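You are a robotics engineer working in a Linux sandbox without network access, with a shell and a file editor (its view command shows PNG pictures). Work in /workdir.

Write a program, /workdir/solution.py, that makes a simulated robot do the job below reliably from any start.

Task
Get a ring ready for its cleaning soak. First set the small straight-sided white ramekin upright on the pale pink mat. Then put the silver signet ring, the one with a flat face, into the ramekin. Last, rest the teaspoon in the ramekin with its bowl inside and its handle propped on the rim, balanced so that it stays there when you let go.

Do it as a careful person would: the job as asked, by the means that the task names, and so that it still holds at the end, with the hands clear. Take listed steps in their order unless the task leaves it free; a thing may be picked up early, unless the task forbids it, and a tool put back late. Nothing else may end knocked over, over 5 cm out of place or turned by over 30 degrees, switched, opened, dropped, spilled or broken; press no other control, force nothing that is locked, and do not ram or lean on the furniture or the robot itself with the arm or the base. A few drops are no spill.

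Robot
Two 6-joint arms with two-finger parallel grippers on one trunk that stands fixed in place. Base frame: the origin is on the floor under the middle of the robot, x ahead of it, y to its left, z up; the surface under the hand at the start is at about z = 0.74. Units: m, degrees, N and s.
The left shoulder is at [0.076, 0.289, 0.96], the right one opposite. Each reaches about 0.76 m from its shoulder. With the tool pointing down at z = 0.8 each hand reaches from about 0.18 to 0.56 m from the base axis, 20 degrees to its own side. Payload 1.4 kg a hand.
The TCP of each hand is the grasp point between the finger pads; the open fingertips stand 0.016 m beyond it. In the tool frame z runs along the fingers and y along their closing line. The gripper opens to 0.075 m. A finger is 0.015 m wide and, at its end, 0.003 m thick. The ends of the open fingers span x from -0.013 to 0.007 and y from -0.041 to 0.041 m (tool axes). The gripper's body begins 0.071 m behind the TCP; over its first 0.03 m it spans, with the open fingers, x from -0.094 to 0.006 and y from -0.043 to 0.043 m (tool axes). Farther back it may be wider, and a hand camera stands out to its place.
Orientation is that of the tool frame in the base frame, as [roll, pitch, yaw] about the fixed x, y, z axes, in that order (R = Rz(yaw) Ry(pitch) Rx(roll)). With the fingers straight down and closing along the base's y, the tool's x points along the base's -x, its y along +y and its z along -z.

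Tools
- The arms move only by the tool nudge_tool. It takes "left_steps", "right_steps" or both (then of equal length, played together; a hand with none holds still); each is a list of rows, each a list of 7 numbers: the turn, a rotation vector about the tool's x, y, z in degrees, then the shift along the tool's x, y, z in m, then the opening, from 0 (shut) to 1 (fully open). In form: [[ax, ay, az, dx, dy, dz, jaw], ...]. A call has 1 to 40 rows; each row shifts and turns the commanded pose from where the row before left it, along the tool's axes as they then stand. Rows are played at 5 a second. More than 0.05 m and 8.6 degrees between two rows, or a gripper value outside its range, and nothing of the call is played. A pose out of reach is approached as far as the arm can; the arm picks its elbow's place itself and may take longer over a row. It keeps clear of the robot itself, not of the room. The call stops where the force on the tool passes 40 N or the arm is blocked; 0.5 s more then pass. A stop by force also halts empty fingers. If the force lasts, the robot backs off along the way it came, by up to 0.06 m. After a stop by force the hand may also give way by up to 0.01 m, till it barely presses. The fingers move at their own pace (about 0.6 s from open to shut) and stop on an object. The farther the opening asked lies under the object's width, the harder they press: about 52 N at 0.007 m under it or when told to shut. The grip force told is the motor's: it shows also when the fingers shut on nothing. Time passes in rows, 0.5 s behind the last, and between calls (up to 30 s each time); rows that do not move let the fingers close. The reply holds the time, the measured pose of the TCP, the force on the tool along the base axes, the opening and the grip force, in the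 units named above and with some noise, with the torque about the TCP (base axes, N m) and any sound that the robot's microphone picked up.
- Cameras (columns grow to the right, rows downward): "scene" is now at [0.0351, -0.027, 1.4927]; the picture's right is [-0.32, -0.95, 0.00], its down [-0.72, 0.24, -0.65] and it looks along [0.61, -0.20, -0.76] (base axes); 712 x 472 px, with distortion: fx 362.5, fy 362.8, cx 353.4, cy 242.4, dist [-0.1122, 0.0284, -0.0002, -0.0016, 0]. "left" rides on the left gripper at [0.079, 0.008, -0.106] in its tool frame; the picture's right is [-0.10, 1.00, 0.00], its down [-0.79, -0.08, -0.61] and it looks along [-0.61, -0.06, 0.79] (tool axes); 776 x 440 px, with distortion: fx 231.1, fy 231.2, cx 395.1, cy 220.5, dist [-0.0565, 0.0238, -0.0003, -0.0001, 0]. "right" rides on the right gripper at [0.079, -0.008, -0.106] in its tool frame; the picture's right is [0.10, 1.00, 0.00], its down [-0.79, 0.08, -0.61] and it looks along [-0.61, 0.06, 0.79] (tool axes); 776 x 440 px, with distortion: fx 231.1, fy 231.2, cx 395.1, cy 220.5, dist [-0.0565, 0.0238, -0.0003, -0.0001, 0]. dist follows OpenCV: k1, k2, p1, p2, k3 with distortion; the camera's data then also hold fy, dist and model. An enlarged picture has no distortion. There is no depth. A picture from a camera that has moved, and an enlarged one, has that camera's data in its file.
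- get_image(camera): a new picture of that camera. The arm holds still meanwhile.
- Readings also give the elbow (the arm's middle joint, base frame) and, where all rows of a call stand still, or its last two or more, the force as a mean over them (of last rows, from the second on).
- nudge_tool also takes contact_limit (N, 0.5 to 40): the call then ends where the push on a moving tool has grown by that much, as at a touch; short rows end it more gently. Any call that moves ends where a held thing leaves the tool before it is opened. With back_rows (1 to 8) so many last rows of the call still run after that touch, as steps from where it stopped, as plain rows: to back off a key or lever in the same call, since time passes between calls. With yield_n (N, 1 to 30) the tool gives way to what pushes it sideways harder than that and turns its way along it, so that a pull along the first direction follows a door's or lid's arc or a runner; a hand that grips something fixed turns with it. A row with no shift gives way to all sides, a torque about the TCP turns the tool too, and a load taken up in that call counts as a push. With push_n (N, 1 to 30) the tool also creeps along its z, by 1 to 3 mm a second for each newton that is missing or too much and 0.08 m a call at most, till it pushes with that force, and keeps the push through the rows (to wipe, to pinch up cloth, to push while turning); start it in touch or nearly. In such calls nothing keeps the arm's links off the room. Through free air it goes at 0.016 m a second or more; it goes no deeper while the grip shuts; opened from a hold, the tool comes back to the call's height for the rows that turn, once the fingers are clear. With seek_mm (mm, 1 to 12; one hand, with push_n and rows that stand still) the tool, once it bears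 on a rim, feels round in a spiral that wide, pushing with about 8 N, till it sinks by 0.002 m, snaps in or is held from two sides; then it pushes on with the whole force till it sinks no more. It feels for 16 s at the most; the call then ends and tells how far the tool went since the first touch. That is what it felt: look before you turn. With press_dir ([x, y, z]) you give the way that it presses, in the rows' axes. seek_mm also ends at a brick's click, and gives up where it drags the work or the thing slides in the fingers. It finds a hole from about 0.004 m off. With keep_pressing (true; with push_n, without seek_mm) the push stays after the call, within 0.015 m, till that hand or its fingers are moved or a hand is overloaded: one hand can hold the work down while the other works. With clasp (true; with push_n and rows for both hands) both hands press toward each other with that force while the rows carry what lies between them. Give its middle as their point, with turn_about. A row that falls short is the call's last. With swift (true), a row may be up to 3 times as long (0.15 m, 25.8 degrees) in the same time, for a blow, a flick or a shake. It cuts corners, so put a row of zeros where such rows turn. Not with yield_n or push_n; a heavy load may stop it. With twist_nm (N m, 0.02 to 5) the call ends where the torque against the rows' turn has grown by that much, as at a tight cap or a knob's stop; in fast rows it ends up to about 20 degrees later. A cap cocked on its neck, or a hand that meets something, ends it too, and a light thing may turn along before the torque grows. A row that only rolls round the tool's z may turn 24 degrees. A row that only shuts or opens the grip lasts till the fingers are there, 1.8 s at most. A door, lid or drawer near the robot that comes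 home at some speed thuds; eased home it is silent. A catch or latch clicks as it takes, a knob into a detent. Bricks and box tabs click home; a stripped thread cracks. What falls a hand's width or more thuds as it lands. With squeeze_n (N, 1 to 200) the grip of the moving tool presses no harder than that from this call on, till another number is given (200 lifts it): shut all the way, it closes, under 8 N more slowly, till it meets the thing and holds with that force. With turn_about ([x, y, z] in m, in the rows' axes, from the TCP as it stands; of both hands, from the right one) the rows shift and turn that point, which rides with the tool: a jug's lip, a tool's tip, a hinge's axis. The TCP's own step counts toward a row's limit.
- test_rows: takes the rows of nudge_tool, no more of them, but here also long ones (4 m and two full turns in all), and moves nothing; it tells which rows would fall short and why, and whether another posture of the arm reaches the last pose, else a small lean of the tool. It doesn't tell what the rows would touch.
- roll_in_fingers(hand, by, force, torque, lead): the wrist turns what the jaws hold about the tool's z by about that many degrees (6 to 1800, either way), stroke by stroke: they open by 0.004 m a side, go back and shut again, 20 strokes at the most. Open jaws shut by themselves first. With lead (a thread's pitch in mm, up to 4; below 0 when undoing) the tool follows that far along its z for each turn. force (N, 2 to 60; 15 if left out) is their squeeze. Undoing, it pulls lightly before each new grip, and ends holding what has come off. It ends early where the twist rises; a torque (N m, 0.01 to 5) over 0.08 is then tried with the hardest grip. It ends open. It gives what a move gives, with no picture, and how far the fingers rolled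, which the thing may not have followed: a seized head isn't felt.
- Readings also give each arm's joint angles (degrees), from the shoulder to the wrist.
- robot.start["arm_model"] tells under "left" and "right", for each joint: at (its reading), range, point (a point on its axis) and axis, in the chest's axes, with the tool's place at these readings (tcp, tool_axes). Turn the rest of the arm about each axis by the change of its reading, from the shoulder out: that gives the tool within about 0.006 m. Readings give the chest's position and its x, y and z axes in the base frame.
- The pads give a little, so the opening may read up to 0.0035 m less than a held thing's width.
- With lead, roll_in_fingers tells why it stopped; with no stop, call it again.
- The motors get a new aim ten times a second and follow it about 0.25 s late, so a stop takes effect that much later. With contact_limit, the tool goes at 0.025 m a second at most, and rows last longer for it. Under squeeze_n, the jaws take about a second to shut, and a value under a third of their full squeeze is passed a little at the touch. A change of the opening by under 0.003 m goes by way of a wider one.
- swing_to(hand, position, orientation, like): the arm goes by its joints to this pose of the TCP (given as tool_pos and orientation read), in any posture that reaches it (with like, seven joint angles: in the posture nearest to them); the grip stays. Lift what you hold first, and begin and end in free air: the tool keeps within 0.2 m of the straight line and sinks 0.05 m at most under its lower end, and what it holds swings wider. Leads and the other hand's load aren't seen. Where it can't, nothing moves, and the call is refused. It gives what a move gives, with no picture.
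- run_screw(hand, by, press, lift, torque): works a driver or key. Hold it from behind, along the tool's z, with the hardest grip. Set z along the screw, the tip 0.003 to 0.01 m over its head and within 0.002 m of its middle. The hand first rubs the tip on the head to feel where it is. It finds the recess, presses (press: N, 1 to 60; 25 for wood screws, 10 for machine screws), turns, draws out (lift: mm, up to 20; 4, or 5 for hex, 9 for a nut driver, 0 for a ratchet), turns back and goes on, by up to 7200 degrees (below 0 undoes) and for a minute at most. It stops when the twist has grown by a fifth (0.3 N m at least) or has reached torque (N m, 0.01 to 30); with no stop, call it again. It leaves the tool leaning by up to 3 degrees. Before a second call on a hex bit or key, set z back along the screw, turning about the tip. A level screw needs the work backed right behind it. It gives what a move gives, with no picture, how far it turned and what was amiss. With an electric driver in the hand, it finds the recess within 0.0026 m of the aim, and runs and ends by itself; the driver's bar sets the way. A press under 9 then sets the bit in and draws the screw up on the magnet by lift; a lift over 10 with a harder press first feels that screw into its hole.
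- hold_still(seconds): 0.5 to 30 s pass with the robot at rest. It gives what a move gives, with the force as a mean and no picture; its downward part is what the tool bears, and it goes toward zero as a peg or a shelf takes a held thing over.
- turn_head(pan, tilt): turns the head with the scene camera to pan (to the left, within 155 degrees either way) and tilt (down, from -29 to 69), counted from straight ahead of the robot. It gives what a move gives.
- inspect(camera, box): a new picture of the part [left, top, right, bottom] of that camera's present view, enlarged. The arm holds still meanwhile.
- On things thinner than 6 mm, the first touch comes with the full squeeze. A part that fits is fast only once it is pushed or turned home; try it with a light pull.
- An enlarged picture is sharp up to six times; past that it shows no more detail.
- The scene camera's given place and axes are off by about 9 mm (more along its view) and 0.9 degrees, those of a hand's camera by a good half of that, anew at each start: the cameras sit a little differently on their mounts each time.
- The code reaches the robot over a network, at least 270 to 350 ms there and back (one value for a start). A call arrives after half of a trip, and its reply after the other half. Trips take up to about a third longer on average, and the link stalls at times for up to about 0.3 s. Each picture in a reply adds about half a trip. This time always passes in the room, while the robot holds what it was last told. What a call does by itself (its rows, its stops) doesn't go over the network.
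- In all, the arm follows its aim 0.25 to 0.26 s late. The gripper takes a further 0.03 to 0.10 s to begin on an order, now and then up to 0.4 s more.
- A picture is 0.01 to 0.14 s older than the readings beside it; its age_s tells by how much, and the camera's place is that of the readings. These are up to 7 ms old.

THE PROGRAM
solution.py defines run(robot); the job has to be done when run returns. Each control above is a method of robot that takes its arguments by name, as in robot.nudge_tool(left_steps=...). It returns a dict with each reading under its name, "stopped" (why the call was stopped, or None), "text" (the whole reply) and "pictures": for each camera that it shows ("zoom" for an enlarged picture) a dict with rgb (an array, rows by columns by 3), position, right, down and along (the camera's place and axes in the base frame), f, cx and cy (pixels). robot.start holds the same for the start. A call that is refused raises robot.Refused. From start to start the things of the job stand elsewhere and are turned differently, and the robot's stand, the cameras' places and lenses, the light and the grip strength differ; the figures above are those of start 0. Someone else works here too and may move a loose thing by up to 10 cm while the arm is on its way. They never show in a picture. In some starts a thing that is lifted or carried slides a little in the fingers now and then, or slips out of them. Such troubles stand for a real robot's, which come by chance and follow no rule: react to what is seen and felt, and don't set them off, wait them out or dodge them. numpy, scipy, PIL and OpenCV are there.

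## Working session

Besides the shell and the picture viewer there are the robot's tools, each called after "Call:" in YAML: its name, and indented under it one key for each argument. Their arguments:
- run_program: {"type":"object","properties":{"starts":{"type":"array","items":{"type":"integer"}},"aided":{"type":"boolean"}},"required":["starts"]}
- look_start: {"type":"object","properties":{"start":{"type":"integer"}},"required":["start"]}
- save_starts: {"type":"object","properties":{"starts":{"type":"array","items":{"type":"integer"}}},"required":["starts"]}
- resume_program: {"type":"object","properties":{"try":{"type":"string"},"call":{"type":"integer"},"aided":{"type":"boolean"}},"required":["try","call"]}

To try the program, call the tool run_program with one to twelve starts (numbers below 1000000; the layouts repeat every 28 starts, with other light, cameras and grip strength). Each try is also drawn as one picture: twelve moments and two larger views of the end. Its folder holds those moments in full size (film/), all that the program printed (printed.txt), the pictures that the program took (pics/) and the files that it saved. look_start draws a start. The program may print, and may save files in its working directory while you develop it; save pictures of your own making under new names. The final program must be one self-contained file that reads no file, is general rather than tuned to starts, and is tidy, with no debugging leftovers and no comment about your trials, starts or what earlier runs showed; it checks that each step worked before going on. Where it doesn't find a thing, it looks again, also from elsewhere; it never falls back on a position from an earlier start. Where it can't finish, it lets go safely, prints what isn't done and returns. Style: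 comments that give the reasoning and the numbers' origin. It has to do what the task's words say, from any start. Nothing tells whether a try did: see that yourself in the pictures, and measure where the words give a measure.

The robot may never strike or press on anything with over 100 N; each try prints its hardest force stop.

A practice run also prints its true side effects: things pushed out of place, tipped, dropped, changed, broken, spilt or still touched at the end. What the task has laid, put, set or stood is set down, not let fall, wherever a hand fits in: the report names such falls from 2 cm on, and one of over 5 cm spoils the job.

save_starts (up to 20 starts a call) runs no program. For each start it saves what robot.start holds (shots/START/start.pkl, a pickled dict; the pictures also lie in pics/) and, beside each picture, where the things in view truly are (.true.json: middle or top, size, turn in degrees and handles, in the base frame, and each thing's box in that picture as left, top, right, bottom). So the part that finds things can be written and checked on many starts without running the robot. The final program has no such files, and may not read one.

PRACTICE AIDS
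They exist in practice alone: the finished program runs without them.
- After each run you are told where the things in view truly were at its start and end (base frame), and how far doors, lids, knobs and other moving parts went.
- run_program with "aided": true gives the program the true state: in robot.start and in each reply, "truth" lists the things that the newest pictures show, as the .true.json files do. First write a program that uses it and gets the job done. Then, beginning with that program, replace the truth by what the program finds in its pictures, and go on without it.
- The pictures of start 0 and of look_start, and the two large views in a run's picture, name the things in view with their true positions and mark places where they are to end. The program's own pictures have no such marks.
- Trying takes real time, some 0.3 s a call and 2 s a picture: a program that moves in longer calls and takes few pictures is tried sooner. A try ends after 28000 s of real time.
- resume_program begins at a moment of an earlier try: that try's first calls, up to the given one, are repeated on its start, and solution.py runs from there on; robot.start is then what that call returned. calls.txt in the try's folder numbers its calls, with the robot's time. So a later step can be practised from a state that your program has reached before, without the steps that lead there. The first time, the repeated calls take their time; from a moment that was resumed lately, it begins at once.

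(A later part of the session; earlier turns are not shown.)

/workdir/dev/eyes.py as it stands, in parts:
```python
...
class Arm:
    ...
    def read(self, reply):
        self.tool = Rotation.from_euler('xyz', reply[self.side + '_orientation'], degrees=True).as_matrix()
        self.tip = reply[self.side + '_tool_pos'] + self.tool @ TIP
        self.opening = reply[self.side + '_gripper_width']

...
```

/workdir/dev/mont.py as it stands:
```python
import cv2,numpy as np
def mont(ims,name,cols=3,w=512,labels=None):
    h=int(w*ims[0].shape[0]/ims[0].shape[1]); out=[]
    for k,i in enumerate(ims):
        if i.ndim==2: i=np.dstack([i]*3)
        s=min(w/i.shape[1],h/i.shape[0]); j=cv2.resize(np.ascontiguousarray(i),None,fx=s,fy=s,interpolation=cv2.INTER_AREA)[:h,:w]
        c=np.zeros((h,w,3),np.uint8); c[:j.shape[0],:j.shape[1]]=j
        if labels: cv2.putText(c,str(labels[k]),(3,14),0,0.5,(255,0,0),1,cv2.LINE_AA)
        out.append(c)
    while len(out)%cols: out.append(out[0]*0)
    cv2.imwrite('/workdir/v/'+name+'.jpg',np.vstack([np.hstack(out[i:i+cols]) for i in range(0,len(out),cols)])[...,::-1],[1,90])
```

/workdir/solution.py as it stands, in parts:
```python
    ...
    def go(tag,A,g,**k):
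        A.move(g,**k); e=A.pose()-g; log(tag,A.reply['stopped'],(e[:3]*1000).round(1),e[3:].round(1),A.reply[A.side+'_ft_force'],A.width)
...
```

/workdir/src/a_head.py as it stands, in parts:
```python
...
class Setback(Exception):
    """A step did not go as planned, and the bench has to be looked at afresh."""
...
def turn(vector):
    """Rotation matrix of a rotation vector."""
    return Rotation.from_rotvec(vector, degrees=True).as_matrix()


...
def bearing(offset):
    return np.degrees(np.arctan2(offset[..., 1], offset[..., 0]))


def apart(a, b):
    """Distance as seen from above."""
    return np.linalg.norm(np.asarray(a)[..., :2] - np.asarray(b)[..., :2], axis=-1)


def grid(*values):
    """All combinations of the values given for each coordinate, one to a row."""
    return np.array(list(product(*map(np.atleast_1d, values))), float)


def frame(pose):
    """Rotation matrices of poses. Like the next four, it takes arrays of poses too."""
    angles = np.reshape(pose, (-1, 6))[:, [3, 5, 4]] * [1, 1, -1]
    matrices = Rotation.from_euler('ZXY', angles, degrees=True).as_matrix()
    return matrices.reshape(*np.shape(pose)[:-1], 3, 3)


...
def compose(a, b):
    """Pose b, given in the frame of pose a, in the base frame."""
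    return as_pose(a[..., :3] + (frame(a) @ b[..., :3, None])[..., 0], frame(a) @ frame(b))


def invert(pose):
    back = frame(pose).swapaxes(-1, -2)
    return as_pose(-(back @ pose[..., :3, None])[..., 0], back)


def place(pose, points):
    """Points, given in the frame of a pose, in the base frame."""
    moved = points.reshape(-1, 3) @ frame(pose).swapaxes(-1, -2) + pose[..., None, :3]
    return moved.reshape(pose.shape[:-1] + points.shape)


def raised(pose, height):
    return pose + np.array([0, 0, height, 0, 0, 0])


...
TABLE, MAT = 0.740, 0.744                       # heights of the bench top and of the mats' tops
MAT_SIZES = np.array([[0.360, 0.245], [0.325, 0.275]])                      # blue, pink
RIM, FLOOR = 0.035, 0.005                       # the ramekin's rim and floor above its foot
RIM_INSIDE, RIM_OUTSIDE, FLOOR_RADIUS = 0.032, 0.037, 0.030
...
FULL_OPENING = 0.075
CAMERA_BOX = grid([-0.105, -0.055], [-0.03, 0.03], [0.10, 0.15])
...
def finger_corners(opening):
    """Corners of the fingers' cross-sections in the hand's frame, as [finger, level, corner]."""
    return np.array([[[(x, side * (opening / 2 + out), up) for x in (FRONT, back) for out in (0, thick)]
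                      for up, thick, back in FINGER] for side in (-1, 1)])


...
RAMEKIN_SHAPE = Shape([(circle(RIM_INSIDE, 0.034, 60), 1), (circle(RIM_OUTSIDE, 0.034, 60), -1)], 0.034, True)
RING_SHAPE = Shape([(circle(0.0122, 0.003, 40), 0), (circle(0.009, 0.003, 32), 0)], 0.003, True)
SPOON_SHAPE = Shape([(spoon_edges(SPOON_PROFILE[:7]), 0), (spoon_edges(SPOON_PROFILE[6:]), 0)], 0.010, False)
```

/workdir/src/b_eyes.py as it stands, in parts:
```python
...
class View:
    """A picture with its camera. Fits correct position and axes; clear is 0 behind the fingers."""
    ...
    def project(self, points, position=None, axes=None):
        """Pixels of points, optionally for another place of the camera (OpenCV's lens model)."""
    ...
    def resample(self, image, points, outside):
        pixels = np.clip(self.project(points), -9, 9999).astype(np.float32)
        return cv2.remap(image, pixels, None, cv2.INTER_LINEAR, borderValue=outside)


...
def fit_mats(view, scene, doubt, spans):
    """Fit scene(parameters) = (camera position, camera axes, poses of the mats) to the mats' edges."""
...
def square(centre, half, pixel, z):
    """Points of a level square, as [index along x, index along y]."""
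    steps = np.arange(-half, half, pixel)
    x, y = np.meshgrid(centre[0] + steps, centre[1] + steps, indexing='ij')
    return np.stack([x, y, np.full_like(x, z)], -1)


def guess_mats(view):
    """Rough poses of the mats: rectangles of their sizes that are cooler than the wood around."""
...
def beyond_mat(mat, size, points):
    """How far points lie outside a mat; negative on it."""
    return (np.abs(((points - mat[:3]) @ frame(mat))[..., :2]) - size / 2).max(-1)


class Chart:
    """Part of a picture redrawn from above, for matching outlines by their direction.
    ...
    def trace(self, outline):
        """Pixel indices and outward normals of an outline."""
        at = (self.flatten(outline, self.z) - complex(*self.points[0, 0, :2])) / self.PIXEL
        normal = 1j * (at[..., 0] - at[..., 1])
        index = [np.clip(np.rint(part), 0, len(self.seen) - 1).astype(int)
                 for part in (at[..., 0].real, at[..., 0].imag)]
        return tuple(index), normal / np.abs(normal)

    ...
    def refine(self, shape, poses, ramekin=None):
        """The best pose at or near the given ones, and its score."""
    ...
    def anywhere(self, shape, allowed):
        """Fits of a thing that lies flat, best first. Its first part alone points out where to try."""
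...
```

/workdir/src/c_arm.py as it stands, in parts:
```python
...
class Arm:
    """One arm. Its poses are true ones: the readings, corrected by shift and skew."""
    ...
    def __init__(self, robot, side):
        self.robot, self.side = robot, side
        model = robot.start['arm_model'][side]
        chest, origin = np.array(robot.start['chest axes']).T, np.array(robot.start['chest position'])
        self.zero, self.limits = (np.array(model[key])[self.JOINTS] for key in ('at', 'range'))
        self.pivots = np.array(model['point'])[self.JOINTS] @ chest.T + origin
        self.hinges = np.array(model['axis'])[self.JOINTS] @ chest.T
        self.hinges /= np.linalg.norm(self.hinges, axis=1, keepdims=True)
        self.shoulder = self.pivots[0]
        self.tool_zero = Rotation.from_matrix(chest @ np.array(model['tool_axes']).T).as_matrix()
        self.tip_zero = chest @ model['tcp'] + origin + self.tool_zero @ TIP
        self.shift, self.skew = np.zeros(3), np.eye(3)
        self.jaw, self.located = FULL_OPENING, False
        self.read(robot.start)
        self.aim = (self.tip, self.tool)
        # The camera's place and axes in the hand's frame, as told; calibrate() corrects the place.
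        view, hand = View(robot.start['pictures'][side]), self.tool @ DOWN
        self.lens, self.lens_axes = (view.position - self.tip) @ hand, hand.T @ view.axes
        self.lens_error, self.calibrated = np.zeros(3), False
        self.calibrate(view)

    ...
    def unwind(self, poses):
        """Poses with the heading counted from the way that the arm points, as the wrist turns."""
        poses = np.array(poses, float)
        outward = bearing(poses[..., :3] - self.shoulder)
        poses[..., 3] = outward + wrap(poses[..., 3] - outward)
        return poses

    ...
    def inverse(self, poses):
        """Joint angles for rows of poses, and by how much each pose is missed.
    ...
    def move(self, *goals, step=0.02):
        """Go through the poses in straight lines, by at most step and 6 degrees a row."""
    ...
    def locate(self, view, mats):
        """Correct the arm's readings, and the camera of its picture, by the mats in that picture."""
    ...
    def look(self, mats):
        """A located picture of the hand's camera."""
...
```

View /workdir/v/m.jpg

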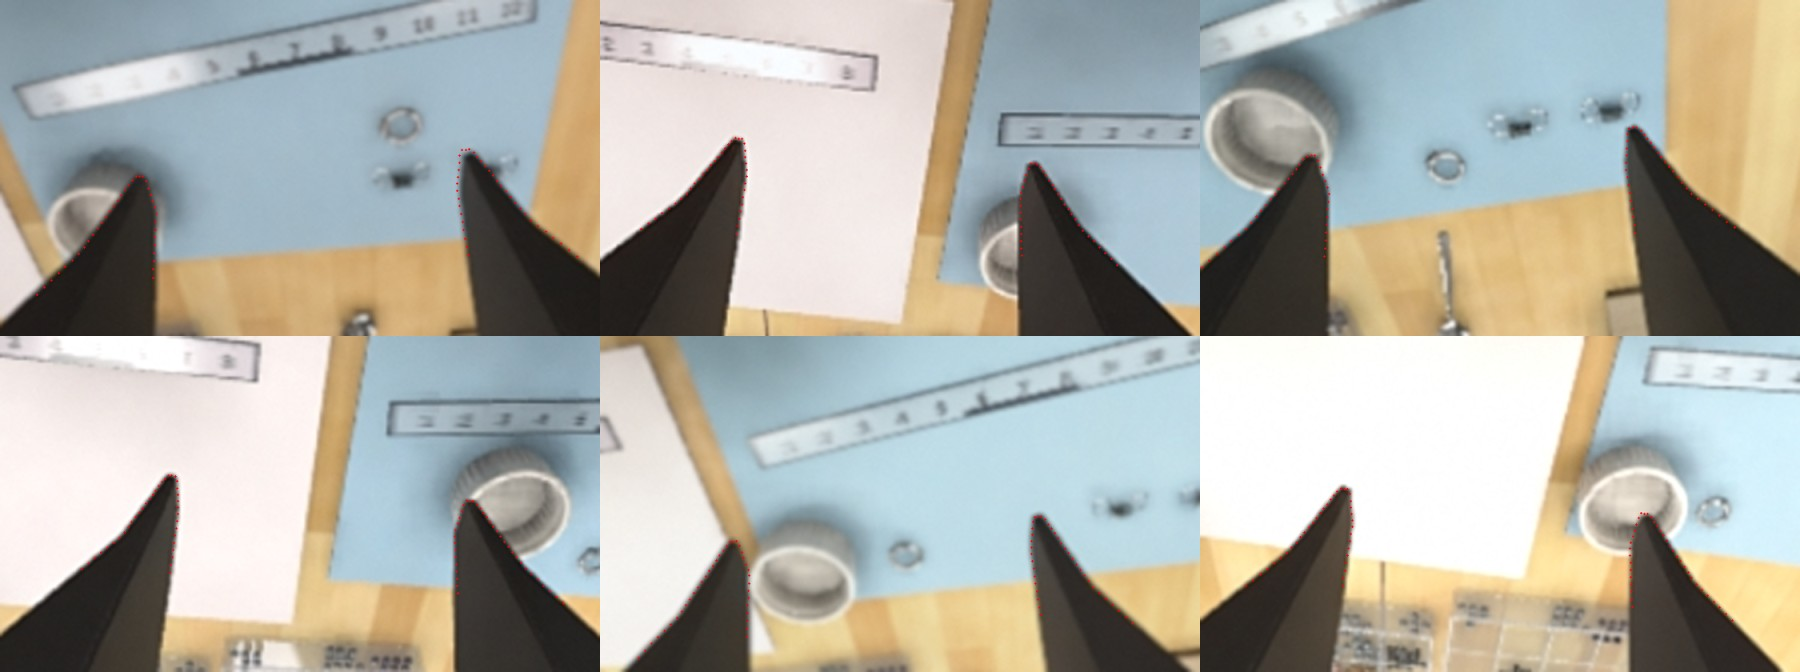

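```bash
cd /workdir/src; cat > d_bench.py <<'E'


# ---------------------------------------------------------------- the bench

class Bench:
    """What the head camera shows at one time: the mats, the clutter, and close-ups on demand."""
    PIXEL, HALF, CENTRE = 0.002, 0.7, np.array([0.3, 0.0])      # the maps cover both arms' reach

    def __init__(self, robot):
        self.robot, self.tiles = robot, {}
        self.view = view = View(robot.get_image(camera='scene')['pictures']['scene'])
        self.told_axes, rough = view.axes, guess_mats(view)

        # The mats' known sizes also tell the camera's height and slant. What is left of its
        # error only shifts the whole bench, and the arms' own corrections take that up.
        def scene(x):
            mats = rough.copy()
            mats[:, [0, 1, 3]] += x[:6].reshape(2, 3)
            return view.position + [0, 0, x[6]], turn([x[7], x[8], 0]) @ self.told_axes, mats

        change, fitting = fit_mats(view, scene, [0.05, 0.05, 10] * 2 + [0.03, 3, 3], (10, 5, 3, 2))
        view.position, view.axes, self.mats = scene(change)
        self.trusted = fitting > 240            # of 400 points; one mat alone gives at most 200
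        self.map_clutter()

    def map_clutter(self):
        """Mark whatever has sharp edges, or another colour than the surface that it is on."""
        self.points = square(self.CENTRE, self.HALF, self.PIXEL, MAT)
        warmth = self.view.resample(self.view.warmth(), self.points, np.nan)
        beyond = np.array([beyond_mat(*pair, self.points) for pair in zip(self.mats, MAT_SIZES)])
        self.on_mat = beyond.min(0) < 0.006
        odd = np.isnan(warmth)
        for on_it in beyond < -0.005:
            odd |= on_it & (np.abs(warmth - np.median(warmth[on_it & ~odd])) > 0.12)
        wood = np.median(warmth[~self.on_mat & (beyond.min(0) < 0.03) & (warmth > 0.2)])
        # Off the mats only a loss of colour counts, as the wood has grain and seams of its own.
        grey = cv2.morphologyEx((odd | (warmth < wood - 0.2)).astype(np.uint8), cv2.MORPH_OPEN, np.ones((3, 3)))
        light = cv2.GaussianBlur(np.log(self.view.resample(self.view.rgb, self.points, 0).sum(2) + 60), (0, 0), 0.7)
        self.low = self.on_mat & (odd | (np.hypot(*np.gradient(light)) > 0.03))     # rulers and small parts
        self.high = ~self.on_mat & (grey > 0)                                       # boxes and stands

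    def clearances(self, outline, ramekin):
        """Functions that tell how far points are from any clutter, and from high clutter.

        The thing with this outline is left out, and a ramekin counts as high.
        """
        own = np.zeros_like(self.low)
        own[self.index(outline)] = True
        others = distance_transform_edt(~own) * self.PIXEL > 0.011
        high = self.high & others
        if ramekin is not None:
            high |= apart(self.points, ramekin) < RIM_OUTSIDE
        rooms = [distance_transform_edt(~taken) * self.PIXEL for taken in (high | self.low & others, high)]
        return [lambda points, room=room: room[self.index(points)] for room in rooms]

    def index(self, points):
        index = np.rint((points[..., :2] - self.points[0, 0, :2]) / self.PIXEL).astype(int)
        return tuple(np.moveaxis(np.clip(index, 0, len(self.points) - 1), -1, 0))

    def off_mats(self, points):
        return np.min([beyond_mat(*pair, points) for pair in zip(self.mats, MAT_SIZES)], 0)

    def level(self, point):
        return MAT if self.off_mats(point[:3]) < 0 else TABLE

    def close_up(self, spot, times):
        """An enlarged picture round a spot."""
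        key = (*np.round(spot[:2], 3), times)
        if key not in self.tiles:
            whole = np.array(self.view.rgb.shape[1::-1])
            size = whole // times
            corner = np.clip(self.view.project(spot[:3]) - size / 2, 0, whole - size).astype(int)
            box = np.r_[corner, corner + size].tolist()
            view = View(self.robot.inspect(camera='scene', box=box)['pictures']['zoom'])
            view.position, view.axes = self.view.position, self.view.axes @ self.told_axes.T @ view.axes
            self.tiles[key] = view
        return self.tiles[key]

    def spots(self):
        """Middles of threefold close-ups, about 0.5 by 0.35 m each, on and round the mats."""
        spots = place(self.mats[0], grid([0, -0.34, 0.34], [0, -0.21, 0.21], 0))
        return spots[(spots[:, 0] > 0.1) & (np.hypot(spots[:, 0], spots[:, 1]) > 0.25)]
E
cat > e_job.py <<'E'


# ---------------------------------------------------------------- the things

def holds_with_costs(holds, tilt):
    """Hand poses in a thing's frame, with a seventh column that favours this tilt and no lean."""
    return np.c_[holds, np.abs(holds[:, 4] - tilt) / 15 + np.abs(holds[:, 5]) / 12]


def on_the_surface(holds):
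    """Lift holds so that the lowest corner of the slanted fingertips just meets the surface."""
    holds[:, 2] = -place(holds * [0, 0, 0, 1, 1, 1], finger_corners(0.005)[:, 0])[..., 2].min((1, 2))
    return holds


# The ramekin is as wide as the open jaws, so its wall is pinched, 21 mm deep. At 20 degrees
# of tilt the slanting finger is even about the vertical, and fits a round cup best.
RIM_HOLDS = compose(grid(0, 0, 0, range(0, 360, 15), 0, 0)[:, None],
                    grid(0, [-0.033, 0.033], 0.014, 0, [12, 20, 28], 0)).reshape(-1, 6)
RING_HOLDS = on_the_surface(grid(0, 0, 0, range(0, 360, 15), [5, 10, 15, 20, 25], 0))
# To be fetched, the spoon is taken where its handle arches highest, from either end and with
# as much slant as the reach needs. To be propped, it is taken far enough back for the fingers
# to stay outside the rim, and with its bowl toward the camera.
NECK_HOLDS = on_the_surface(grid(0.050, 0, 0, [0, 180], range(-20, 41, 5), range(-30, 31, 6)))
HANDLE_HOLDS = on_the_surface(grid(0.072, 0, 0, 0, [-5, 0, 5, 10, 15], 0))

# holds: for the step itself; fetch_holds: for bringing it within the other arm's reach
# opening: of the jaws on the way down; widths: what they may read on it; squeeze: N
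# top: its height where it is gripped; lift: how high it is carried over the mats
Thing = namedtuple('Thing', 'name shape holds fetch_holds opening widths squeeze top lift')
RAMEKIN = Thing('ramekin', RAMEKIN_SHAPE, holds_with_costs(RIM_HOLDS, 20), holds_with_costs(RIM_HOLDS, 20),
                0.030, (0.003, 0.015), 50, RIM, 0.020)
RING = Thing('ring', RING_SHAPE, holds_with_costs(RING_HOLDS, 15), holds_with_costs(RING_HOLDS, 10),
             0.042, (0.018, 0.032), 25, 0.008, 0.018)
SPOON = Thing('spoon', SPOON_SHAPE, holds_with_costs(HANDLE_HOLDS, 0), holds_with_costs(NECK_HOLDS, 10),
              0.026, (0.002, 0.012), 40, 0.012, 0.018)

# The propped spoon in the ramekin's frame. Its bowl's tip is on the floor at the wall, as
# far from the handle's side as it can be, which keeps its weight inside the rim.
PROPPED = np.array([-0.006, 0, FLOOR + 0.0045, 0, 22, 0])
# A spoon that has tipped over the rim, with its handle's end on the mat.
TIPPED = np.array([0.000, 0, 0.044, 0, -22, 0])

FOUND, CONFIRMED = 0.55, 0.42       # scores: things reach 0.65 to 0.85, clutter stays under 0.5
IMPOSSIBLE = 100                    # a cost
PRESS = 0.004                       # aiming this far into a surface presses the soft arm on it with 3 to 5 N
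HIGH_LIFT = 0.043                   # clears the ramekin and the bead boxes, yet keeps any fall under 5 cm
TRAVEL_HEIGHT, PARK_HEIGHT = 0.92, 0.955
# Ways to survey: the bearings at which the left and right arm are parked, and the head's
# pan beside the mats. The right arm stays turned inward, away from the tall stands beside it.
VIEWPOINTS = [(60, 20, 0), (100, 40, 15), (10, 20, -15)]


def outline_of(thing, pose):
    return place(pose, np.concatenate([part[::2, 0] for part, _ in thing.shape.parts]))


class Planner:
    """Chooses the arm, the hold and the exact goal for moving one thing."""

    def __init__(self, arms, bench, thing, pose, ramekin):
        self.arms, self.bench, self.thing, self.pose = arms, bench, thing, pose
        self.room, self.high_room = bench.clearances(outline_of(thing, pose), None if thing is RAMEKIN else ramekin)

    def effort(self, arm, hands):
        """The cost of hand poses: strain on the arm, and nearness to clutter."""
        shape, hands = hands.shape[:-1], hands.reshape(-1, 6)
        angles, miss = arm.inverse(hands)
        leeway = np.minimum(angles - arm.limits[:, 0], arm.limits[:, 1] - angles).min(1)
        corners = finger_corners(self.thing.opening)
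        tips, body = place(hands, corners[:, 0].reshape(-1, 3)), place(hands, np.r_[corners[:, 1:].reshape(-1, 3), CAMERA_BOX])
        height = body[..., 2] - TABLE
        # An almost straight elbow leaves nothing for corrections. The plate under the robot's
        # shoulders reaches to x = 0.17 at a height of 0.87 to 0.89.
        barred = ((miss > 0.001) | (leeway < 4) | (angles[:, 2] < 22) | (height[:, 8:] < 0.004).any(1)
                  | ((body[..., 0] < 0.18) & (body[..., 2] < 0.91)).any(1))
        cost = IMPOSSIBLE * barred + np.maximum(45 - angles[:, 2], 0) / 12 + (angles[:, 5] / 100) ** 2
        cost += 4 * np.maximum(1 - self.room(tips) / 0.008, 0).max(1) * (hands[:, 2] < MAT + 0.01)
        cost += (np.where(height < 0.048, 8, 0.5) * np.maximum(1 - self.high_room(body) / 0.012, 0)).max(1)
        return cost.reshape(shape)

    def crowding(self, poses):
        """The cost of laying the thing at these poses: it wants 25 mm of bare mat all round."""
        outlines = outline_of(self.thing, poses)
        return (3 * np.maximum(1 - self.room(outlines).min(-1) / 0.025, 0)
                + 6 * (self.bench.off_mats(outlines).max(-1) > 0))

    def route(self, holds, goals, goal_costs):
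        """The cheapest (arm, hold, goal), or None."""
        best, least = None, IMPOSSIBLE
        for arm in self.arms:
            costs = holds[:, 6] + self.effort(arm, compose(self.pose, holds[:, :6]))
            good = np.argsort(costs)[:min(30, (costs < IMPOSSIBLE).sum())]
            if len(good):
                total = costs[good, None] + goal_costs + self.effort(arm, compose(goals, holds[good, None, :6]))
                i, j = np.unravel_index(total.argmin(), total.shape)
                if total[i, j] < least:
                    best, least = (arm, holds[good[i], :6], goals[j]), total[i, j]
        return best

    def lay_aside(self, destination):
        """A route to a bare spot from which the arm nearer the destination can do the step."""
        finisher = min(self.arms, key=lambda arm: apart(arm.shoulder, destination))
        spots = square(destination, 0.4, 0.02, MAT).reshape(-1, 3)
        spots = spots[(self.bench.off_mats(spots) < -0.02) & (self.room(spots) > 0.015)
                      & (apart(spots, finisher.shoulder) < 0.52) & (apart(spots, destination) > 0.1)]
        poses = (np.c_[spots, 0 * spots][:, None] + grid(0, 0, 0, range(0, 360, 20), 0, 0)).reshape(-1, 6)
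        fetcher = min(self.arms, key=lambda arm: apart(arm.shoulder, self.pose))
        costs = self.crowding(poses) + 10 * np.maximum(apart(poses, fetcher.shoulder) - 0.5, 0)
        keep = np.argsort(costs)[:1500]
        hold = self.thing.holds[self.thing.holds[:, 6].argmin(), :6]
        poses, costs = poses[keep], costs[keep] + self.effort(finisher, compose(poses[keep], hold))
        keep = np.argsort(costs)[:120]
        return self.route(self.thing.fetch_holds, poses[keep], costs[keep]) if len(keep) else None

    def carry_path(self, start, end, hold):
        """Hand poses from start to end that keep the thing low, so that a slip does no harm."""
        hands = np.linspace(start, end, 3 + int(apart(start, end) / 0.02))
        outlines = outline_of(self.thing, compose(hands, invert(hold)))
        near = (self.high_room(outlines).min(1) < 0.03) | (self.high_room(hands) < 0.05)
        hands[:, 2] += np.where(maximum_filter(near, 3), HIGH_LIFT, self.thing.lift)
        return hands


# ---------------------------------------------------------------- the job

class Job:
    def __init__(self, robot):
        self.robot = robot
        self.arms = [Arm(robot, side) for side in ('left', 'right')]
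        self.parked = {}                # the bearing at which each resting arm stands
        self.viewpoint, self.pan, self.head = 0, 0.0, None
        self.last_seen, self.mistaken = {}, []
        self.bench, self.ring_inside = None, False
        self.undone = ['the ramekin is not on the pink mat', 'the ring is not in the ramekin',
                       'the spoon is not propped in the ramekin']

    # ---- looking

    def park(self, arm):
        """Fold an arm up beside its shoulder, out of the head camera's sight of the mats."""
        angle = VIEWPOINTS[self.viewpoint][self.arms.index(arm)]
        if self.parked.get(arm.side) == angle:
            return
        start = arm.pose
        ends = [np.r_[arm.shoulder[:2] + 0.125 * np.array([np.cos(a), np.sin(a)]), PARK_HEIGHT, np.degrees(a), 0, 0]
                for a in np.radians(np.linspace(np.clip(bearing(start[:3] - arm.shoulder), 10, 100), angle, 3))]
        arm.jaw = 0.02
        arm.move(*([self.over(arm, start)] if start[2] < TRAVEL_HEIGHT else []), *ends, step=0.035)
        self.parked[arm.side] = angle

    @staticmethod
    def over(arm, hand):
        """A pose at travel height on the way between the park and a pose at the bench."""
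        inward = min(0.3, max(0, 1 - 0.36 / apart(hand, arm.shoulder)))
        outward = bearing(hand[:3] - arm.shoulder)
        return np.r_[hand[:2] + inward * (arm.shoulder - hand[:3])[:2], TRAVEL_HEIGHT,
                     (outward + arm.unwind(hand)[3]) / 2, hand[4:] / 2]

    def survey(self):
        for arm in self.arms:
            self.park(arm)
        for side_glance in (0, 0, 35, -35):
            head = self.pan + VIEWPOINTS[self.viewpoint][2] + side_glance
            if head != self.head:
                self.robot.turn_head(pan=float(head), tilt=62)      # takes in the bench from x = 0.1 on
                self.head = head
            bench = Bench(self.robot)
            if bench.trusted:
                break
            self.pan = float(np.clip(bearing(bench.mats[:, :2].mean(0)), -60, 60))
        else:
            raise Setback('the mats are not to be seen')
        self.bench = bench
        for arm in self.arms:
            if not arm.located:
                arm.locate(View(self.robot.start['pictures'][arm.side]), bench.mats)

    def search(self, thing, view, spot, half):
        """The pose of a thing that lies flat near the spot in this picture, or None."""
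        chart = Chart(view, spot, half, MAT + thing.shape.level)
        for pose, score in chart.anywhere(thing.shape, lambda points: self.bench.off_mats(points) < 0.32):
            doubts = sum(name == thing.name and apart(pose, other) < 0.006 for name, other in self.mistaken)
            if score > FOUND and doubts < 2:
                pose[2] = self.bench.level(pose)
                return chart.near(thing.shape, pose, 0.0045)[0]
        return None

    def find(self, thing):
        """Search the head camera's close-ups, the nearest to where the thing last was first."""
        spots = self.bench.spots()
        hint = self.last_seen.get(thing.name, self.bench.mats[0])
        for spot in spots[np.argsort(apart(spots, hint) - 0.01 * np.hypot(spots[:, 0], spots[:, 1]))]:
            pose = self.search(thing, self.bench.close_up(spot, 3), spot, 0.26)
            if pose is not None:
                self.last_seen[thing.name] = pose
                return pose
        return None

    def look_down(self, spot):
        """A picture from the nearer hand, held high enough to clear everything on the mats."""
        arm = min(self.arms, key=lambda arm: apart(arm.shoulder, spot))
        outward = (spot[:2] - arm.shoulder[:2]) / apart(spot, arm.shoulder)
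        at = arm.shoulder[:2] + outward * min(apart(spot, arm.shoulder) + 0.05, 0.44)
        try:
            self.reach(arm, np.r_[at, 0.86, bearing(outward), 0, 0], FULL_OPENING)
            return arm.look(self.bench.mats)
        finally:
            self.park(arm)

    def find_hard(self, thing):
        """As find, and then with the hands' cameras. Failing that, the next survey is from elsewhere."""
        pose = self.find(thing)
        for spot in [self.last_seen.get(thing.name, self.bench.mats[0]), *self.bench.mats]:
            if pose is None:
                pose = self.search(thing, self.look_down(spot), spot, 0.24)
        if pose is None:
            self.viewpoint = (self.viewpoint + 1) % len(VIEWPOINTS)
            raise Setback(f'the {thing.name} is not to be seen')
        return pose

    @staticmethod
    def ring_in(view, ramekin):
        chart = Chart(view, ramekin, 0.08, ramekin[2] + FLOOR)
        pose, score = chart.near(RING_SHAPE, raised(ramekin, FLOOR), 0.0195, ramekin)
        return score > FOUND and apart(pose, ramekin) < FLOOR_RADIUS - 0.008

    @staticmethod
    def spoon_at(view, ramekin):
        """The pose of a spoon that leans on the ramekin, inward or outward, or None."""
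        chart, fits = Chart(view, ramekin, 0.2, ramekin[2] + RIM), []
        headings = ramekin + grid(0, 0, 0, range(0, 360, 3), 0, 0)[:, None]
        for usual, slides in ((PROPPED, np.arange(-0.002, 0.015, 0.002)), (TIPPED, np.arange(-0.006, 0.03, 0.002))):
            poses = compose(headings, usual + grid(slides, np.arange(-0.012, 0.013, 0.002), 0, 0, 0, 0))
            fits.append(chart.refine(SPOON_SHAPE, poses.reshape(-1, 6), ramekin))
        pose, score = max(fits, key=lambda fit: fit[1])
        return pose if score > CONFIRMED else None

    def confirm(self, view, thing, pose, reach):
        """The pose of a thing that should be within reach of this one, by its parts in sight."""
        chart = Chart(view, pose, 0.15, pose[2] + thing.shape.level)
        parts = [part for part in thing.shape.parts if chart.seen[chart.trace(place(pose, part[0]))[0]].mean() > 0.4]
        if parts:
            pose, score = chart.near(thing.shape._replace(parts=parts), pose, reach)
            if score < CONFIRMED:
                raise Setback(f'the {thing.name} is not where it was')
        return pose

    # ---- handling

    def reach(self, arm, hand, opening):
        self.parked.pop(arm.side, None)
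        arm.jaw = opening
        arm.move(self.over(arm, hand), hand, step=0.03)

    @staticmethod
    def check_grip(arm, thing):
        if not thing.widths[0] < arm.opening < thing.widths[1]:
            raise Setback(f'the {thing.name} is not in the fingers')

    def pick_up(self, arm, thing, pose, hold):
        """Close in on the thing with a look from two heights, and grip it. Returns its pose."""
        def above(gap):
            return raised(compose(pose, hold), thing.top - hold[2] + gap)

        self.reach(arm, above(0.05), FULL_OPENING)
        try:
            pose = self.confirm(arm.look(self.bench.mats), thing, pose, 0.015)
        except Setback:
            self.mistaken.append((thing.name, pose))
            raise
        arm.jaw = thing.opening
        arm.move(above(0.035), above(0.015), step=0.012)
        pose = self.confirm(arm.look(self.bench.mats), thing, pose, 0.0045)
        # Ring and spoon are only some millimetres high, so the fingertips go right down on the surface.
        grip = compose(pose, hold)
        arm.move(above(0.004), raised(grip, 0 if thing is RAMEKIN else -PRESS), step=0.007)
        if arm.pose[2] > grip[2] + 0.006 + thing.opening / 2 * abs(np.sin(np.radians(grip[5]))):
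            raise Setback(f'the fingers came down on something beside the {thing.name}')
        arm.grip(0, squeeze_n=thing.squeeze)
        self.check_grip(arm, thing)
        return pose

    def carry(self, arm, planner, hold, goal):
        path = planner.carry_path(arm.pose, arm.unwind(compose(goal, hold)), hold)
        arm.move(*path)
        self.check_grip(arm, planner.thing)

    def set_down(self, arm, thing, hold, goal):
        arm.look(self.bench.mats)
        hand = compose(goal, hold)
        arm.move(raised(hand, 0.006), raised(hand, -PRESS), step=0.005)
        arm.grip(thing.opening)

    def put_inside(self, arm, thing, hold, goal, ramekin):
        """Lower the ring or the spoon into the ramekin, as the hand's camera sees it, and let go."""
        view = arm.look(self.bench.mats)
        goal = goal + self.confirm(view, RAMEKIN, ramekin, 0.015) - ramekin
        if thing is RING:
            hand = compose(goal, hold)
            arm.move(raised(hand, RIM), raised(hand, 0.003), step=0.007)
            # The thickening fingers almost fill the ramekin, so they open by 2.5 mm a side only.
            arm.grip(arm.opening + 0.007)
            return
        # The spoon may have slid or turned in the fingers: its bowl tells how it is held now.
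        held = compose(arm.pose, invert(hold))
        hold = compose(invert(self.confirm(view, SPOON._replace(shape=BOWL_SHAPE), held, 0.0075)), arm.pose)
        # The bowl goes down clear of the wall, and is then pushed up to it.
        hand = compose(goal, hold)
        forward = frame(goal * [0, 0, 0, 1, 0, 0])[:, 0]
        clear, home = (hand + np.r_[slide * forward, 0, 0, 0] for slide in (0.008, -0.002))
        arm.move(raised(clear, RIM), raised(clear, 0.007), raised(home, 0.002), raised(home, -0.002), step=0.005)
        arm.grip(thing.opening)

    def withdraw(self, arm, thing):
        """Let go of whatever may still be between the fingers, and rise straight up."""
        if arm.jaw == 0:
            arm.grip(thing.opening)
        hand = arm.pose
        if hand[2] < MAT + 0.07:
            arm.move(raised(hand, 0.01), raised(hand, MAT + 0.075 - hand[2]), step=0.012)

    def transfer(self, thing, pose, goals, ramekin):
        """Take a thing to one of the goals, or else within reach of the arm that can."""
        planner = Planner(self.arms, self.bench, thing, pose, ramekin)
        direct = goals is not None and planner.route(thing.holds, goals, 0)
        route = direct or planner.lay_aside(ramekin if goals is None else goals[0])
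        if not route:
            self.viewpoint = (self.viewpoint + 1) % len(VIEWPOINTS)
            raise Setback(f'no arm can get at the {thing.name}')
        arm, hold, goal = route
        try:
            pose = self.pick_up(arm, thing, pose, hold)
            self.last_seen[thing.name] = goal
            try:
                self.carry(arm, planner, hold, goal)
                if direct and thing is not RAMEKIN:
                    self.put_inside(arm, thing, hold, goal, ramekin)
                else:
                    self.set_down(arm, thing, hold, goal)
            except Setback:
                if arm.jaw == 0 and arm.opening > thing.widths[0]:      # still held: back where it lay
                    self.carry(arm, planner, hold, pose)
                    self.set_down(arm, thing, hold, pose)
                raise
        finally:
            self.withdraw(arm, thing)

    # ---- deciding

    def place_for_ramekin(self, pose):
        """The barest place near the middle of the pink mat, a little toward the other mat if free."""
        blue, pink = self.bench.mats
        steps = np.arange(-0.04, 0.041, 0.01)
        places = np.r_[pink[:3], 0, 0, 0] + grid(steps, steps, 0, 0, 0, 0)
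        wished = pink + 0.025 * (blue - pink) / apart(blue, pink)
        crowding = Planner(self.arms, self.bench, RAMEKIN, pose, None).crowding(places)
        return places[(crowding + 30 * apart(places, wished)).argmin()]

    def next_step(self):
        """Survey the bench and do the first step that is not done. True once all are."""
        self.survey()
        all_ways = grid(0, 0, 0, range(0, 360, 15), 0, 0)
        ramekin = self.find_hard(RAMEKIN)
        on_mat = beyond_mat(self.bench.mats[1], MAT_SIZES[1], ramekin[:3]) < -RIM_OUTSIDE - 0.03
        leaning = None
        if on_mat or self.ring_inside:
            view = self.bench.close_up(ramekin, 4)
            leaning = self.spoon_at(view, ramekin)
            # The spoon's bowl may hide a ring that has been seen in there.
            self.ring_inside = self.ring_in(view, ramekin) or (self.ring_inside and leaning is not None)
        propped = leaning is not None and leaning[4] > 0
        done = [on_mat, self.ring_inside, propped]
        self.undone = [text for text, ok in zip(['the ramekin is not on the pink mat', 'the ring is not in the ramekin',
                                                 'the spoon is not propped in the ramekin'], done) if not ok]
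        if all(done):
            return True
        if leaning is not None:
            self.transfer(SPOON, leaning, None, ramekin)
        elif not on_mat:
            self.transfer(RAMEKIN, ramekin, self.place_for_ramekin(ramekin) + all_ways, ramekin)
        elif not self.ring_inside:
            ring = self.find_hard(RING)
            if apart(ring, ramekin) > RIM_INSIDE:
                self.transfer(RING, ring, raised(ramekin, FLOOR) + all_ways, ramekin)
            else:
                self.ring_inside = True
        else:
            self.transfer(SPOON, self.find_hard(SPOON), compose(ramekin + all_ways, PROPPED), ramekin)
        return False


def run(robot):
    job = Job(robot)
    for _ in range(20):                 # six rounds do when nothing goes wrong
        try:
            if job.next_step():
                print('Done: the ramekin is on the pink mat, with the ring in it and the spoon propped on its rim.')
                return
        except (Setback, robot.Refused) as trouble:
            print(f'Looking again, as {trouble}.')
    print('Not finished: ' + '; '.join(job.undone) + '.')
E
cat >> a_head.py <<'E'
BOWL_SHAPE = SPOON_SHAPE._replace(parts=SPOON_SHAPE.parts[:1])
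E
cat > /workdir/dev/tail.py <<'E'


# ======== development tail: logging only ========
import sys as _sys
_sys.path.insert(0, '/workdir/dev')
import spy as _spy
run = _spy.wrap(globals())
E
cat > /workdir/build.sh <<'E'
cd /workdir/src; cat a_head.py b_eyes.py c_arm.py d_bench.py e_job.py > /workdir/dev/prog.py
if [ "$1" = final ]; then cp /workdir/dev/prog.py /workdir/solution.py; else cat /workdir/dev/prog.py /workdir/dev/tail.py > /workdir/solution.py; fi
E
cat > /workdir/dev/spy.py <<'E'
"""Logs what the program does (out.txt) and keeps its pictures (jpg + rec.pkl); changes nothing."""
import pickle, time, traceback, os, numpy as np, cv2
np.set_printoptions(precision=4, suppress=True, linewidth=200)
def fp(p): 
    return 'None' if p is None else '(%.1f %.1f %.1f | %.0f %.0f %.0f)' % (*(np.array(p[:3]) * 1e3), *p[3:6])
def wrap(G):
    run0 = G['run']
    def run(robot):
        out = open('out.txt', 'w'); S = dict(t=0, n=0, truth={}, calls=0); rec = []; t0 = time.time(); os.makedirs('im', exist_ok=True)
        def log(*a): print('%5.0f c%d' % (S['t'], S['calls']), *a, file=out, flush=True)
        def keep(name, p):
            cv2.imwrite('im/%03d.jpg' % S['n'], p['rgb'][..., ::-1], [1, 97, cv2.IMWRITE_JPEG_SAMPLING_FACTOR, cv2.IMWRITE_JPEG_SAMPLING_FACTOR_444])
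            rec.append(dict(n=S['n'], name=name, pic={k: v for k, v in p.items() if k != 'rgb'}, truth=dict(S['truth']))); S['n'] += 1
        def truth(r):
            for t in r.get('truth') or []:
                k = {'bead dish': 'ramekin', 'silver signet ring': 'ring', 'bead spoon': 'spoon'}.get(t['name'])
                if k:
                    v = (tuple(t['centre']), t.get('yaw'), t.get('tilt'))
                    if S['truth'].get(k) != v: log('      TRUE', k, *v)
                    S['truth'][k] = v
        class R:
            start, Refused = robot.start, robot.Refused
            def __getattr__(s, name):
                def f(**k):
                    S['calls'] += 1; r = getattr(robot, name)(**k); S['t'] = r.get('time', S['t']); S['last'] = r if 'left_tool_pos' in r else S.get('last'); truth(r)
                    for c, p in (r.get('pictures') or {}).items(): log('  pic', S['n'], k.get('camera'), c if c == 'zoom' else ''); keep(k.get('camera', '') + ' ' + c, p)
                    for l in r['text'].split('\n'):
                        if 'sound' in l or 'short' in l or 'stopped' in l: log('  TEXT', l[:200])
                    return r
                return f
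        truth(robot.start)
        def hook(cls, name, after, before=None):
            c = G[cls]; raw = c.__dict__[name]; static = isinstance(raw, staticmethod); f = raw.__func__ if static else raw
            def g(*a, **k):
                if before: before(*a, **k)
                try: r = f(*a, **k)
                except G['Setback'] as e:
                    if not getattr(e, 'logged', 0): log('  SETBACK in', name, e); e.logged = 1
                    raise
                after(r, *a, **k); return r
            setattr(c, name, staticmethod(g) if static else g)
        def moved(r, a, *goals, **k):
            e = a.pose - a.unwind(goals[-1]); log('  move', a.side, fp(a.pose), 'err', fp(e), 'F', S['last'][a.side + '_ft_force'], 'w', a.opening)
        hook('Arm', 'move', moved)
        hook('Arm', 'grip', lambda r, a, w, **k: log('  grip', round(w, 4), '->', a.opening, fp(a.pose)))
        fe = G['fit_edges']
        def fit_edges(*a): r = fe(*a); S['fit'] = r[1]; return r
        G['fit_edges'] = fit_edges
        def located(r, a, v, m):
            log('  locate', a.side, S['fit'], 'shift', (a.shift * 1e3).round(1), 'skew', G['turn_vector'](a.skew).round(1))
            if rec: rec[-1].setdefault('cam', (v.position, v.axes, a.pose, a.opening, m, a.lens + a.lens_error, a.lens_axes))
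        hook('Arm', 'locate', located)
        def benched(r, b, *a):
            log('BENCH', S['fit'], fp(b.mats[0]), fp(b.mats[1])); rec[-1]['cam'] = (b.view.position, b.view.axes, b.mats)
        hook('Bench', '__init__', benched)
        def closed(r, b, *a): rec[-1].setdefault('cam', (r.position, r.axes, b.mats))
        hook('Bench', 'close_up', closed)
        nm = lambda sh: 'ramekin' if sh.level > .02 else 'ring' if sh.round else 'spoon%d' % len(sh.parts)
        def anyw(r, c, sh, *a): S['any'] = 0; log('  anywhere', nm(sh), *['%.2f %s' % (q, fp(p)) for p, q in r[:2]])
        hook('Chart', 'anywhere', anyw, lambda *a: S.update(any=1))
        def refined(r, c, sh, *a):
            if not S.get('any'): log('  fit', nm(sh), '%.2f' % r[1], fp(r[0])); rec[-1].setdefault('fits', []).append((nm(sh), r[0].copy(), r[1], G['place'](r[0], np.concatenate([p[:, 0] for p, _ in sh.parts]))))
        hook('Chart', 'refine', refined)
        hook('Planner', 'route', lambda r, p, *a: log('  ROUTE', p.thing.name, 'None' if r is None else (r[0].side, 'hold', fp(r[1]), 'goal', fp(r[2]))))
        hook('Job', 'transfer', lambda *a: None, lambda j, th, pose, *a: log('TRANSFER', th.name, fp(pose)))
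        for n in ('confirm', 'pick_up', 'carry'): hook('Job', n, lambda *a: None)
        hook('Job', 'next_step', lambda r, j: log('STEP', r, j.undone))
        try: run0(R())
        except Exception: log(traceback.format_exc()); print('CRASH', traceback.format_exc()[-600:])
        log('END real %.0f s' % (time.time() - t0)); pickle.dump(rec, open('rec.pkl', 'wb'))
    return run
E
cd /workdir; bash build.sh; cat > /tmp/t.py <<'E'
import sys,pickle,time; sys.path.insert(0,'/workdir'); sys.path.insert(0,'/workdir/dev')
from prog import *
from mont import mont
class Rb:
    def get_image(s,camera): return {'pictures':{'scene':s.p}}
ims=[]
for s in (3,31,15):
    r=Rb(); r.p=pickle.load(open(f'runs/005_start{s}/D.pkl','rb'))['scene'][0] if s!=15 else pickle.load(open('runs/010_start15/P.pkl','rb'))['park']
    t=time.time(); b=Bench(r); print(time.time()-t,b.trusted,b.spots())
    im=b.view.resample(b.view.rgb,b.points,0).astype(np.uint8); o=im.copy(); o[b.low]=(255,0,0); o[b.high]=o[b.high]//2+[0,0,120]
    ims.append(o[240:630,100:630][::-1,::-1])
mont(ims,'m',3,620)
E
python3 /tmp/t.py
```

```text
1.046858549118042 True [[ 0.38160035  0.11439679  0.744     ]
 [ 0.59156254  0.11041222  0.744     ]
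 [ 0.37514913 -0.225542    0.744     ]
 [ 0.58511132 -0.22952657  0.744     ]
 [ 0.16518693 -0.22155742  0.744     ]
 [ 0.38805157  0.45433559  0.744     ]
 [ 0.59801376  0.45035101  0.744     ]
 [ 0.17808937  0.45832016  0.744     ]]
1.0090808868408203 True [[ 0.36387345  0.1080678   0.744     ]
 [ 0.57367559  0.09895409  0.744     ]
 [ 0.34911791 -0.23161187  0.744     ]
 [ 0.55892006 -0.24072558  0.744     ]
 [ 0.13931577 -0.22249816  0.744     ]
 [ 0.37862898  0.44774746  0.744     ]
 [ 0.58843112  0.43863375  0.744     ]
 [ 0.16882683  0.45686117  0.744     ]]
0.9760310649871826 True [[ 0.36230898  0.12718564  0.744     ]
 [ 0.57227147  0.12321626  0.744     ]
 [ 0.35588238 -0.21275362  0.744     ]
 [ 0.56584486 -0.21672299  0.744     ]
 [ 0.1459199  -0.20878425  0.744     ]
 [ 0.36873559  0.46712489  0.744     ]
 [ 0.57869807  0.46315552  0.744     ]
 [ 0.15877311  0.47109427  0.744     ]]
```

View /workdir/v/m.jpg

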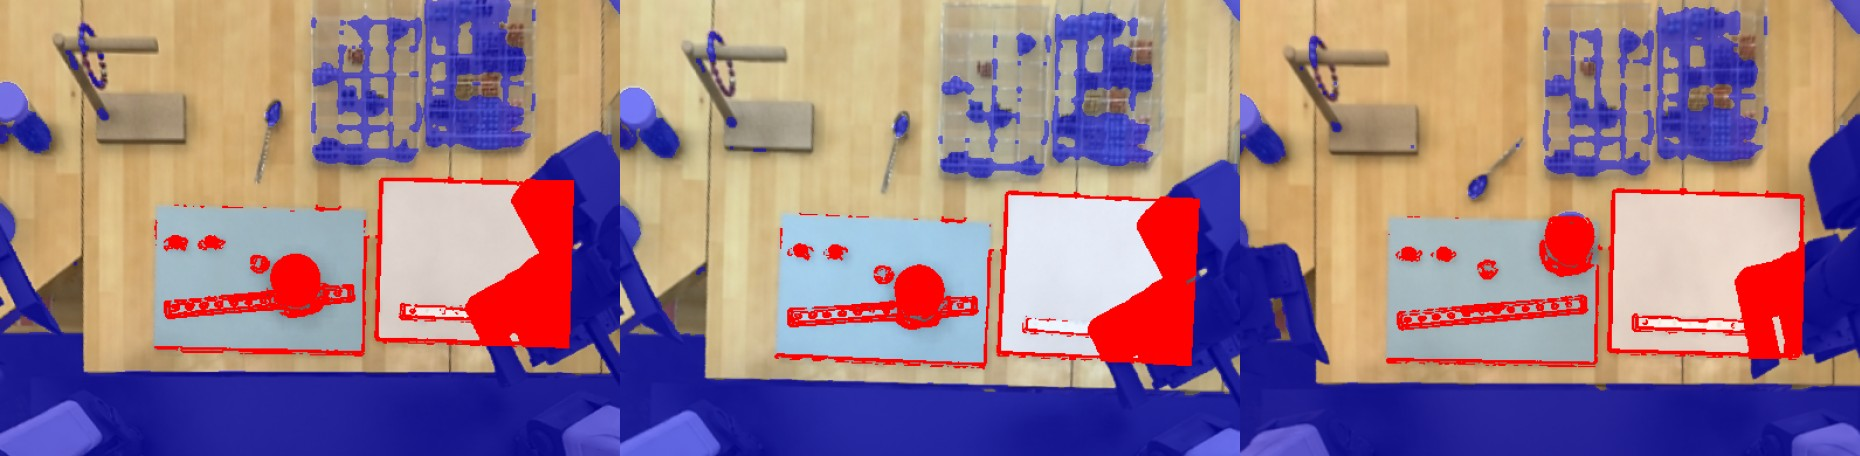

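```bash
cd /workdir; python3 - <<'E'
s=open('src/d_bench.py').read()
a=s.index("        wood = np.median(warmth"); b=s.index("    def clearances")
s=s[:a]+'''        rgb = cv2.GaussianBlur(self.view.resample(self.view.rgb, self.points, 0), (0, 0), 0.7)
        self.low = self.on_mat & (odd | (np.hypot(*np.gradient(np.log(rgb.sum(2) + 60))) > 0.03))
        # Wood has grain and seams of its own, so on it only a loss of yellow counts: clear
        # boxes and brown stands keep about half of it, the palest planks three quarters.
        yellow = rgb[..., :2].mean(2) - rgb[..., 2]
        dull = (yellow < 0.68 * np.median(yellow[~self.on_mat & (beyond.min(0) < 0.03)])).astype(np.uint8)
        self.high = ~self.on_mat & (cv2.morphologyEx(dull, cv2.MORPH_OPEN, np.ones((3, 3))) > 0)

'''+s[b:]
s=s.replace('''"""Mark whatever has sharp edges, or another colour than the surface that it is on."""''','''"""Map the low things on the mats (rulers, small parts) and the high ones round them."""''')
open('src/d_bench.py','w').write(s)
E
bash build.sh; sed -i 's/,b.spots())/)/' /tmp/t.py; python3 /tmp/t.py
```

```text
1.0375659465789795 True
0.9705493450164795 True
0.9313924312591553 True
```

View /workdir/v/m.jpg

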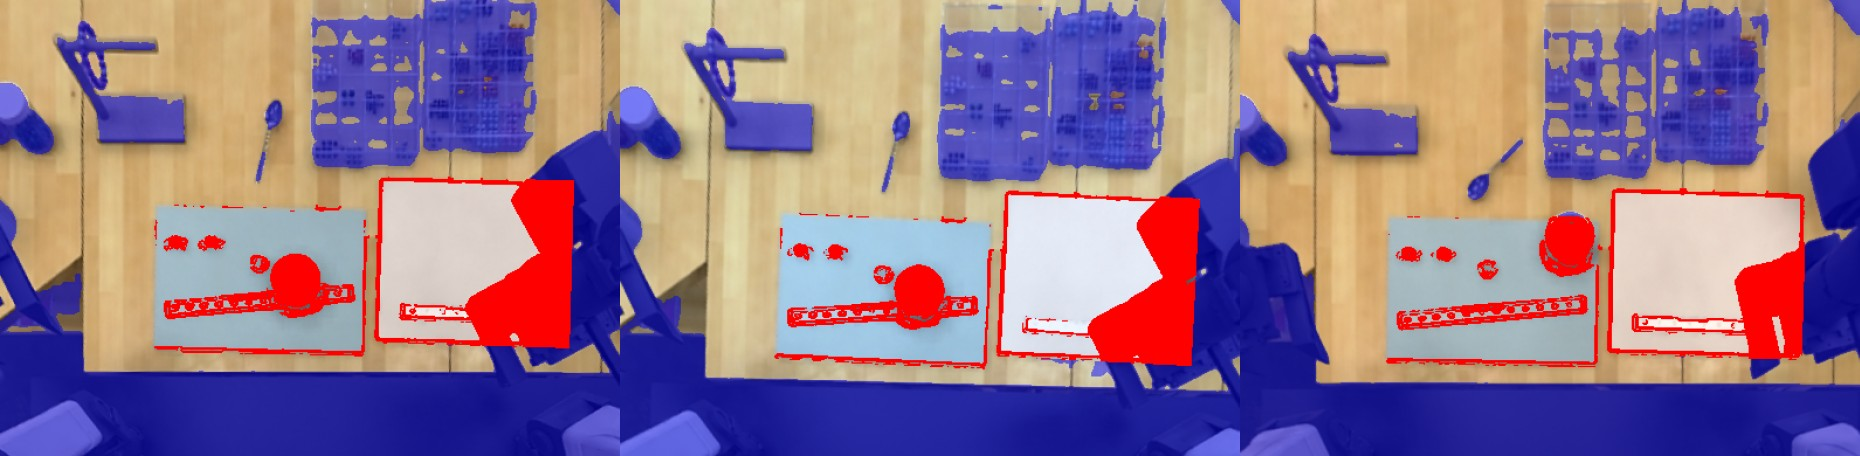

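```bash
cd /workdir; python3 - <<'E'
s=open('dev/spy.py').read()
s=s.replace("""        hook('Job', 'next_step', lambda r, j: log('STEP', r, j.undone))
""","""        def count(j):
            S['rounds'] = S.get('rounds', 0) + 1
            if S['rounds'] > G.get('_ROUNDS', 99): raise RuntimeError('round limit of the trial')
        hook('Job', 'next_step', lambda r, j: log('STEP', r, len(j.undone)), count)
""")
open('dev/spy.py','w').write(s)
E
echo "_ROUNDS = 8" >> dev/tail.py; bash build.sh; python3 -c "import ast;ast.parse(open('solution.py').read())"
```

```text
(no output)
```

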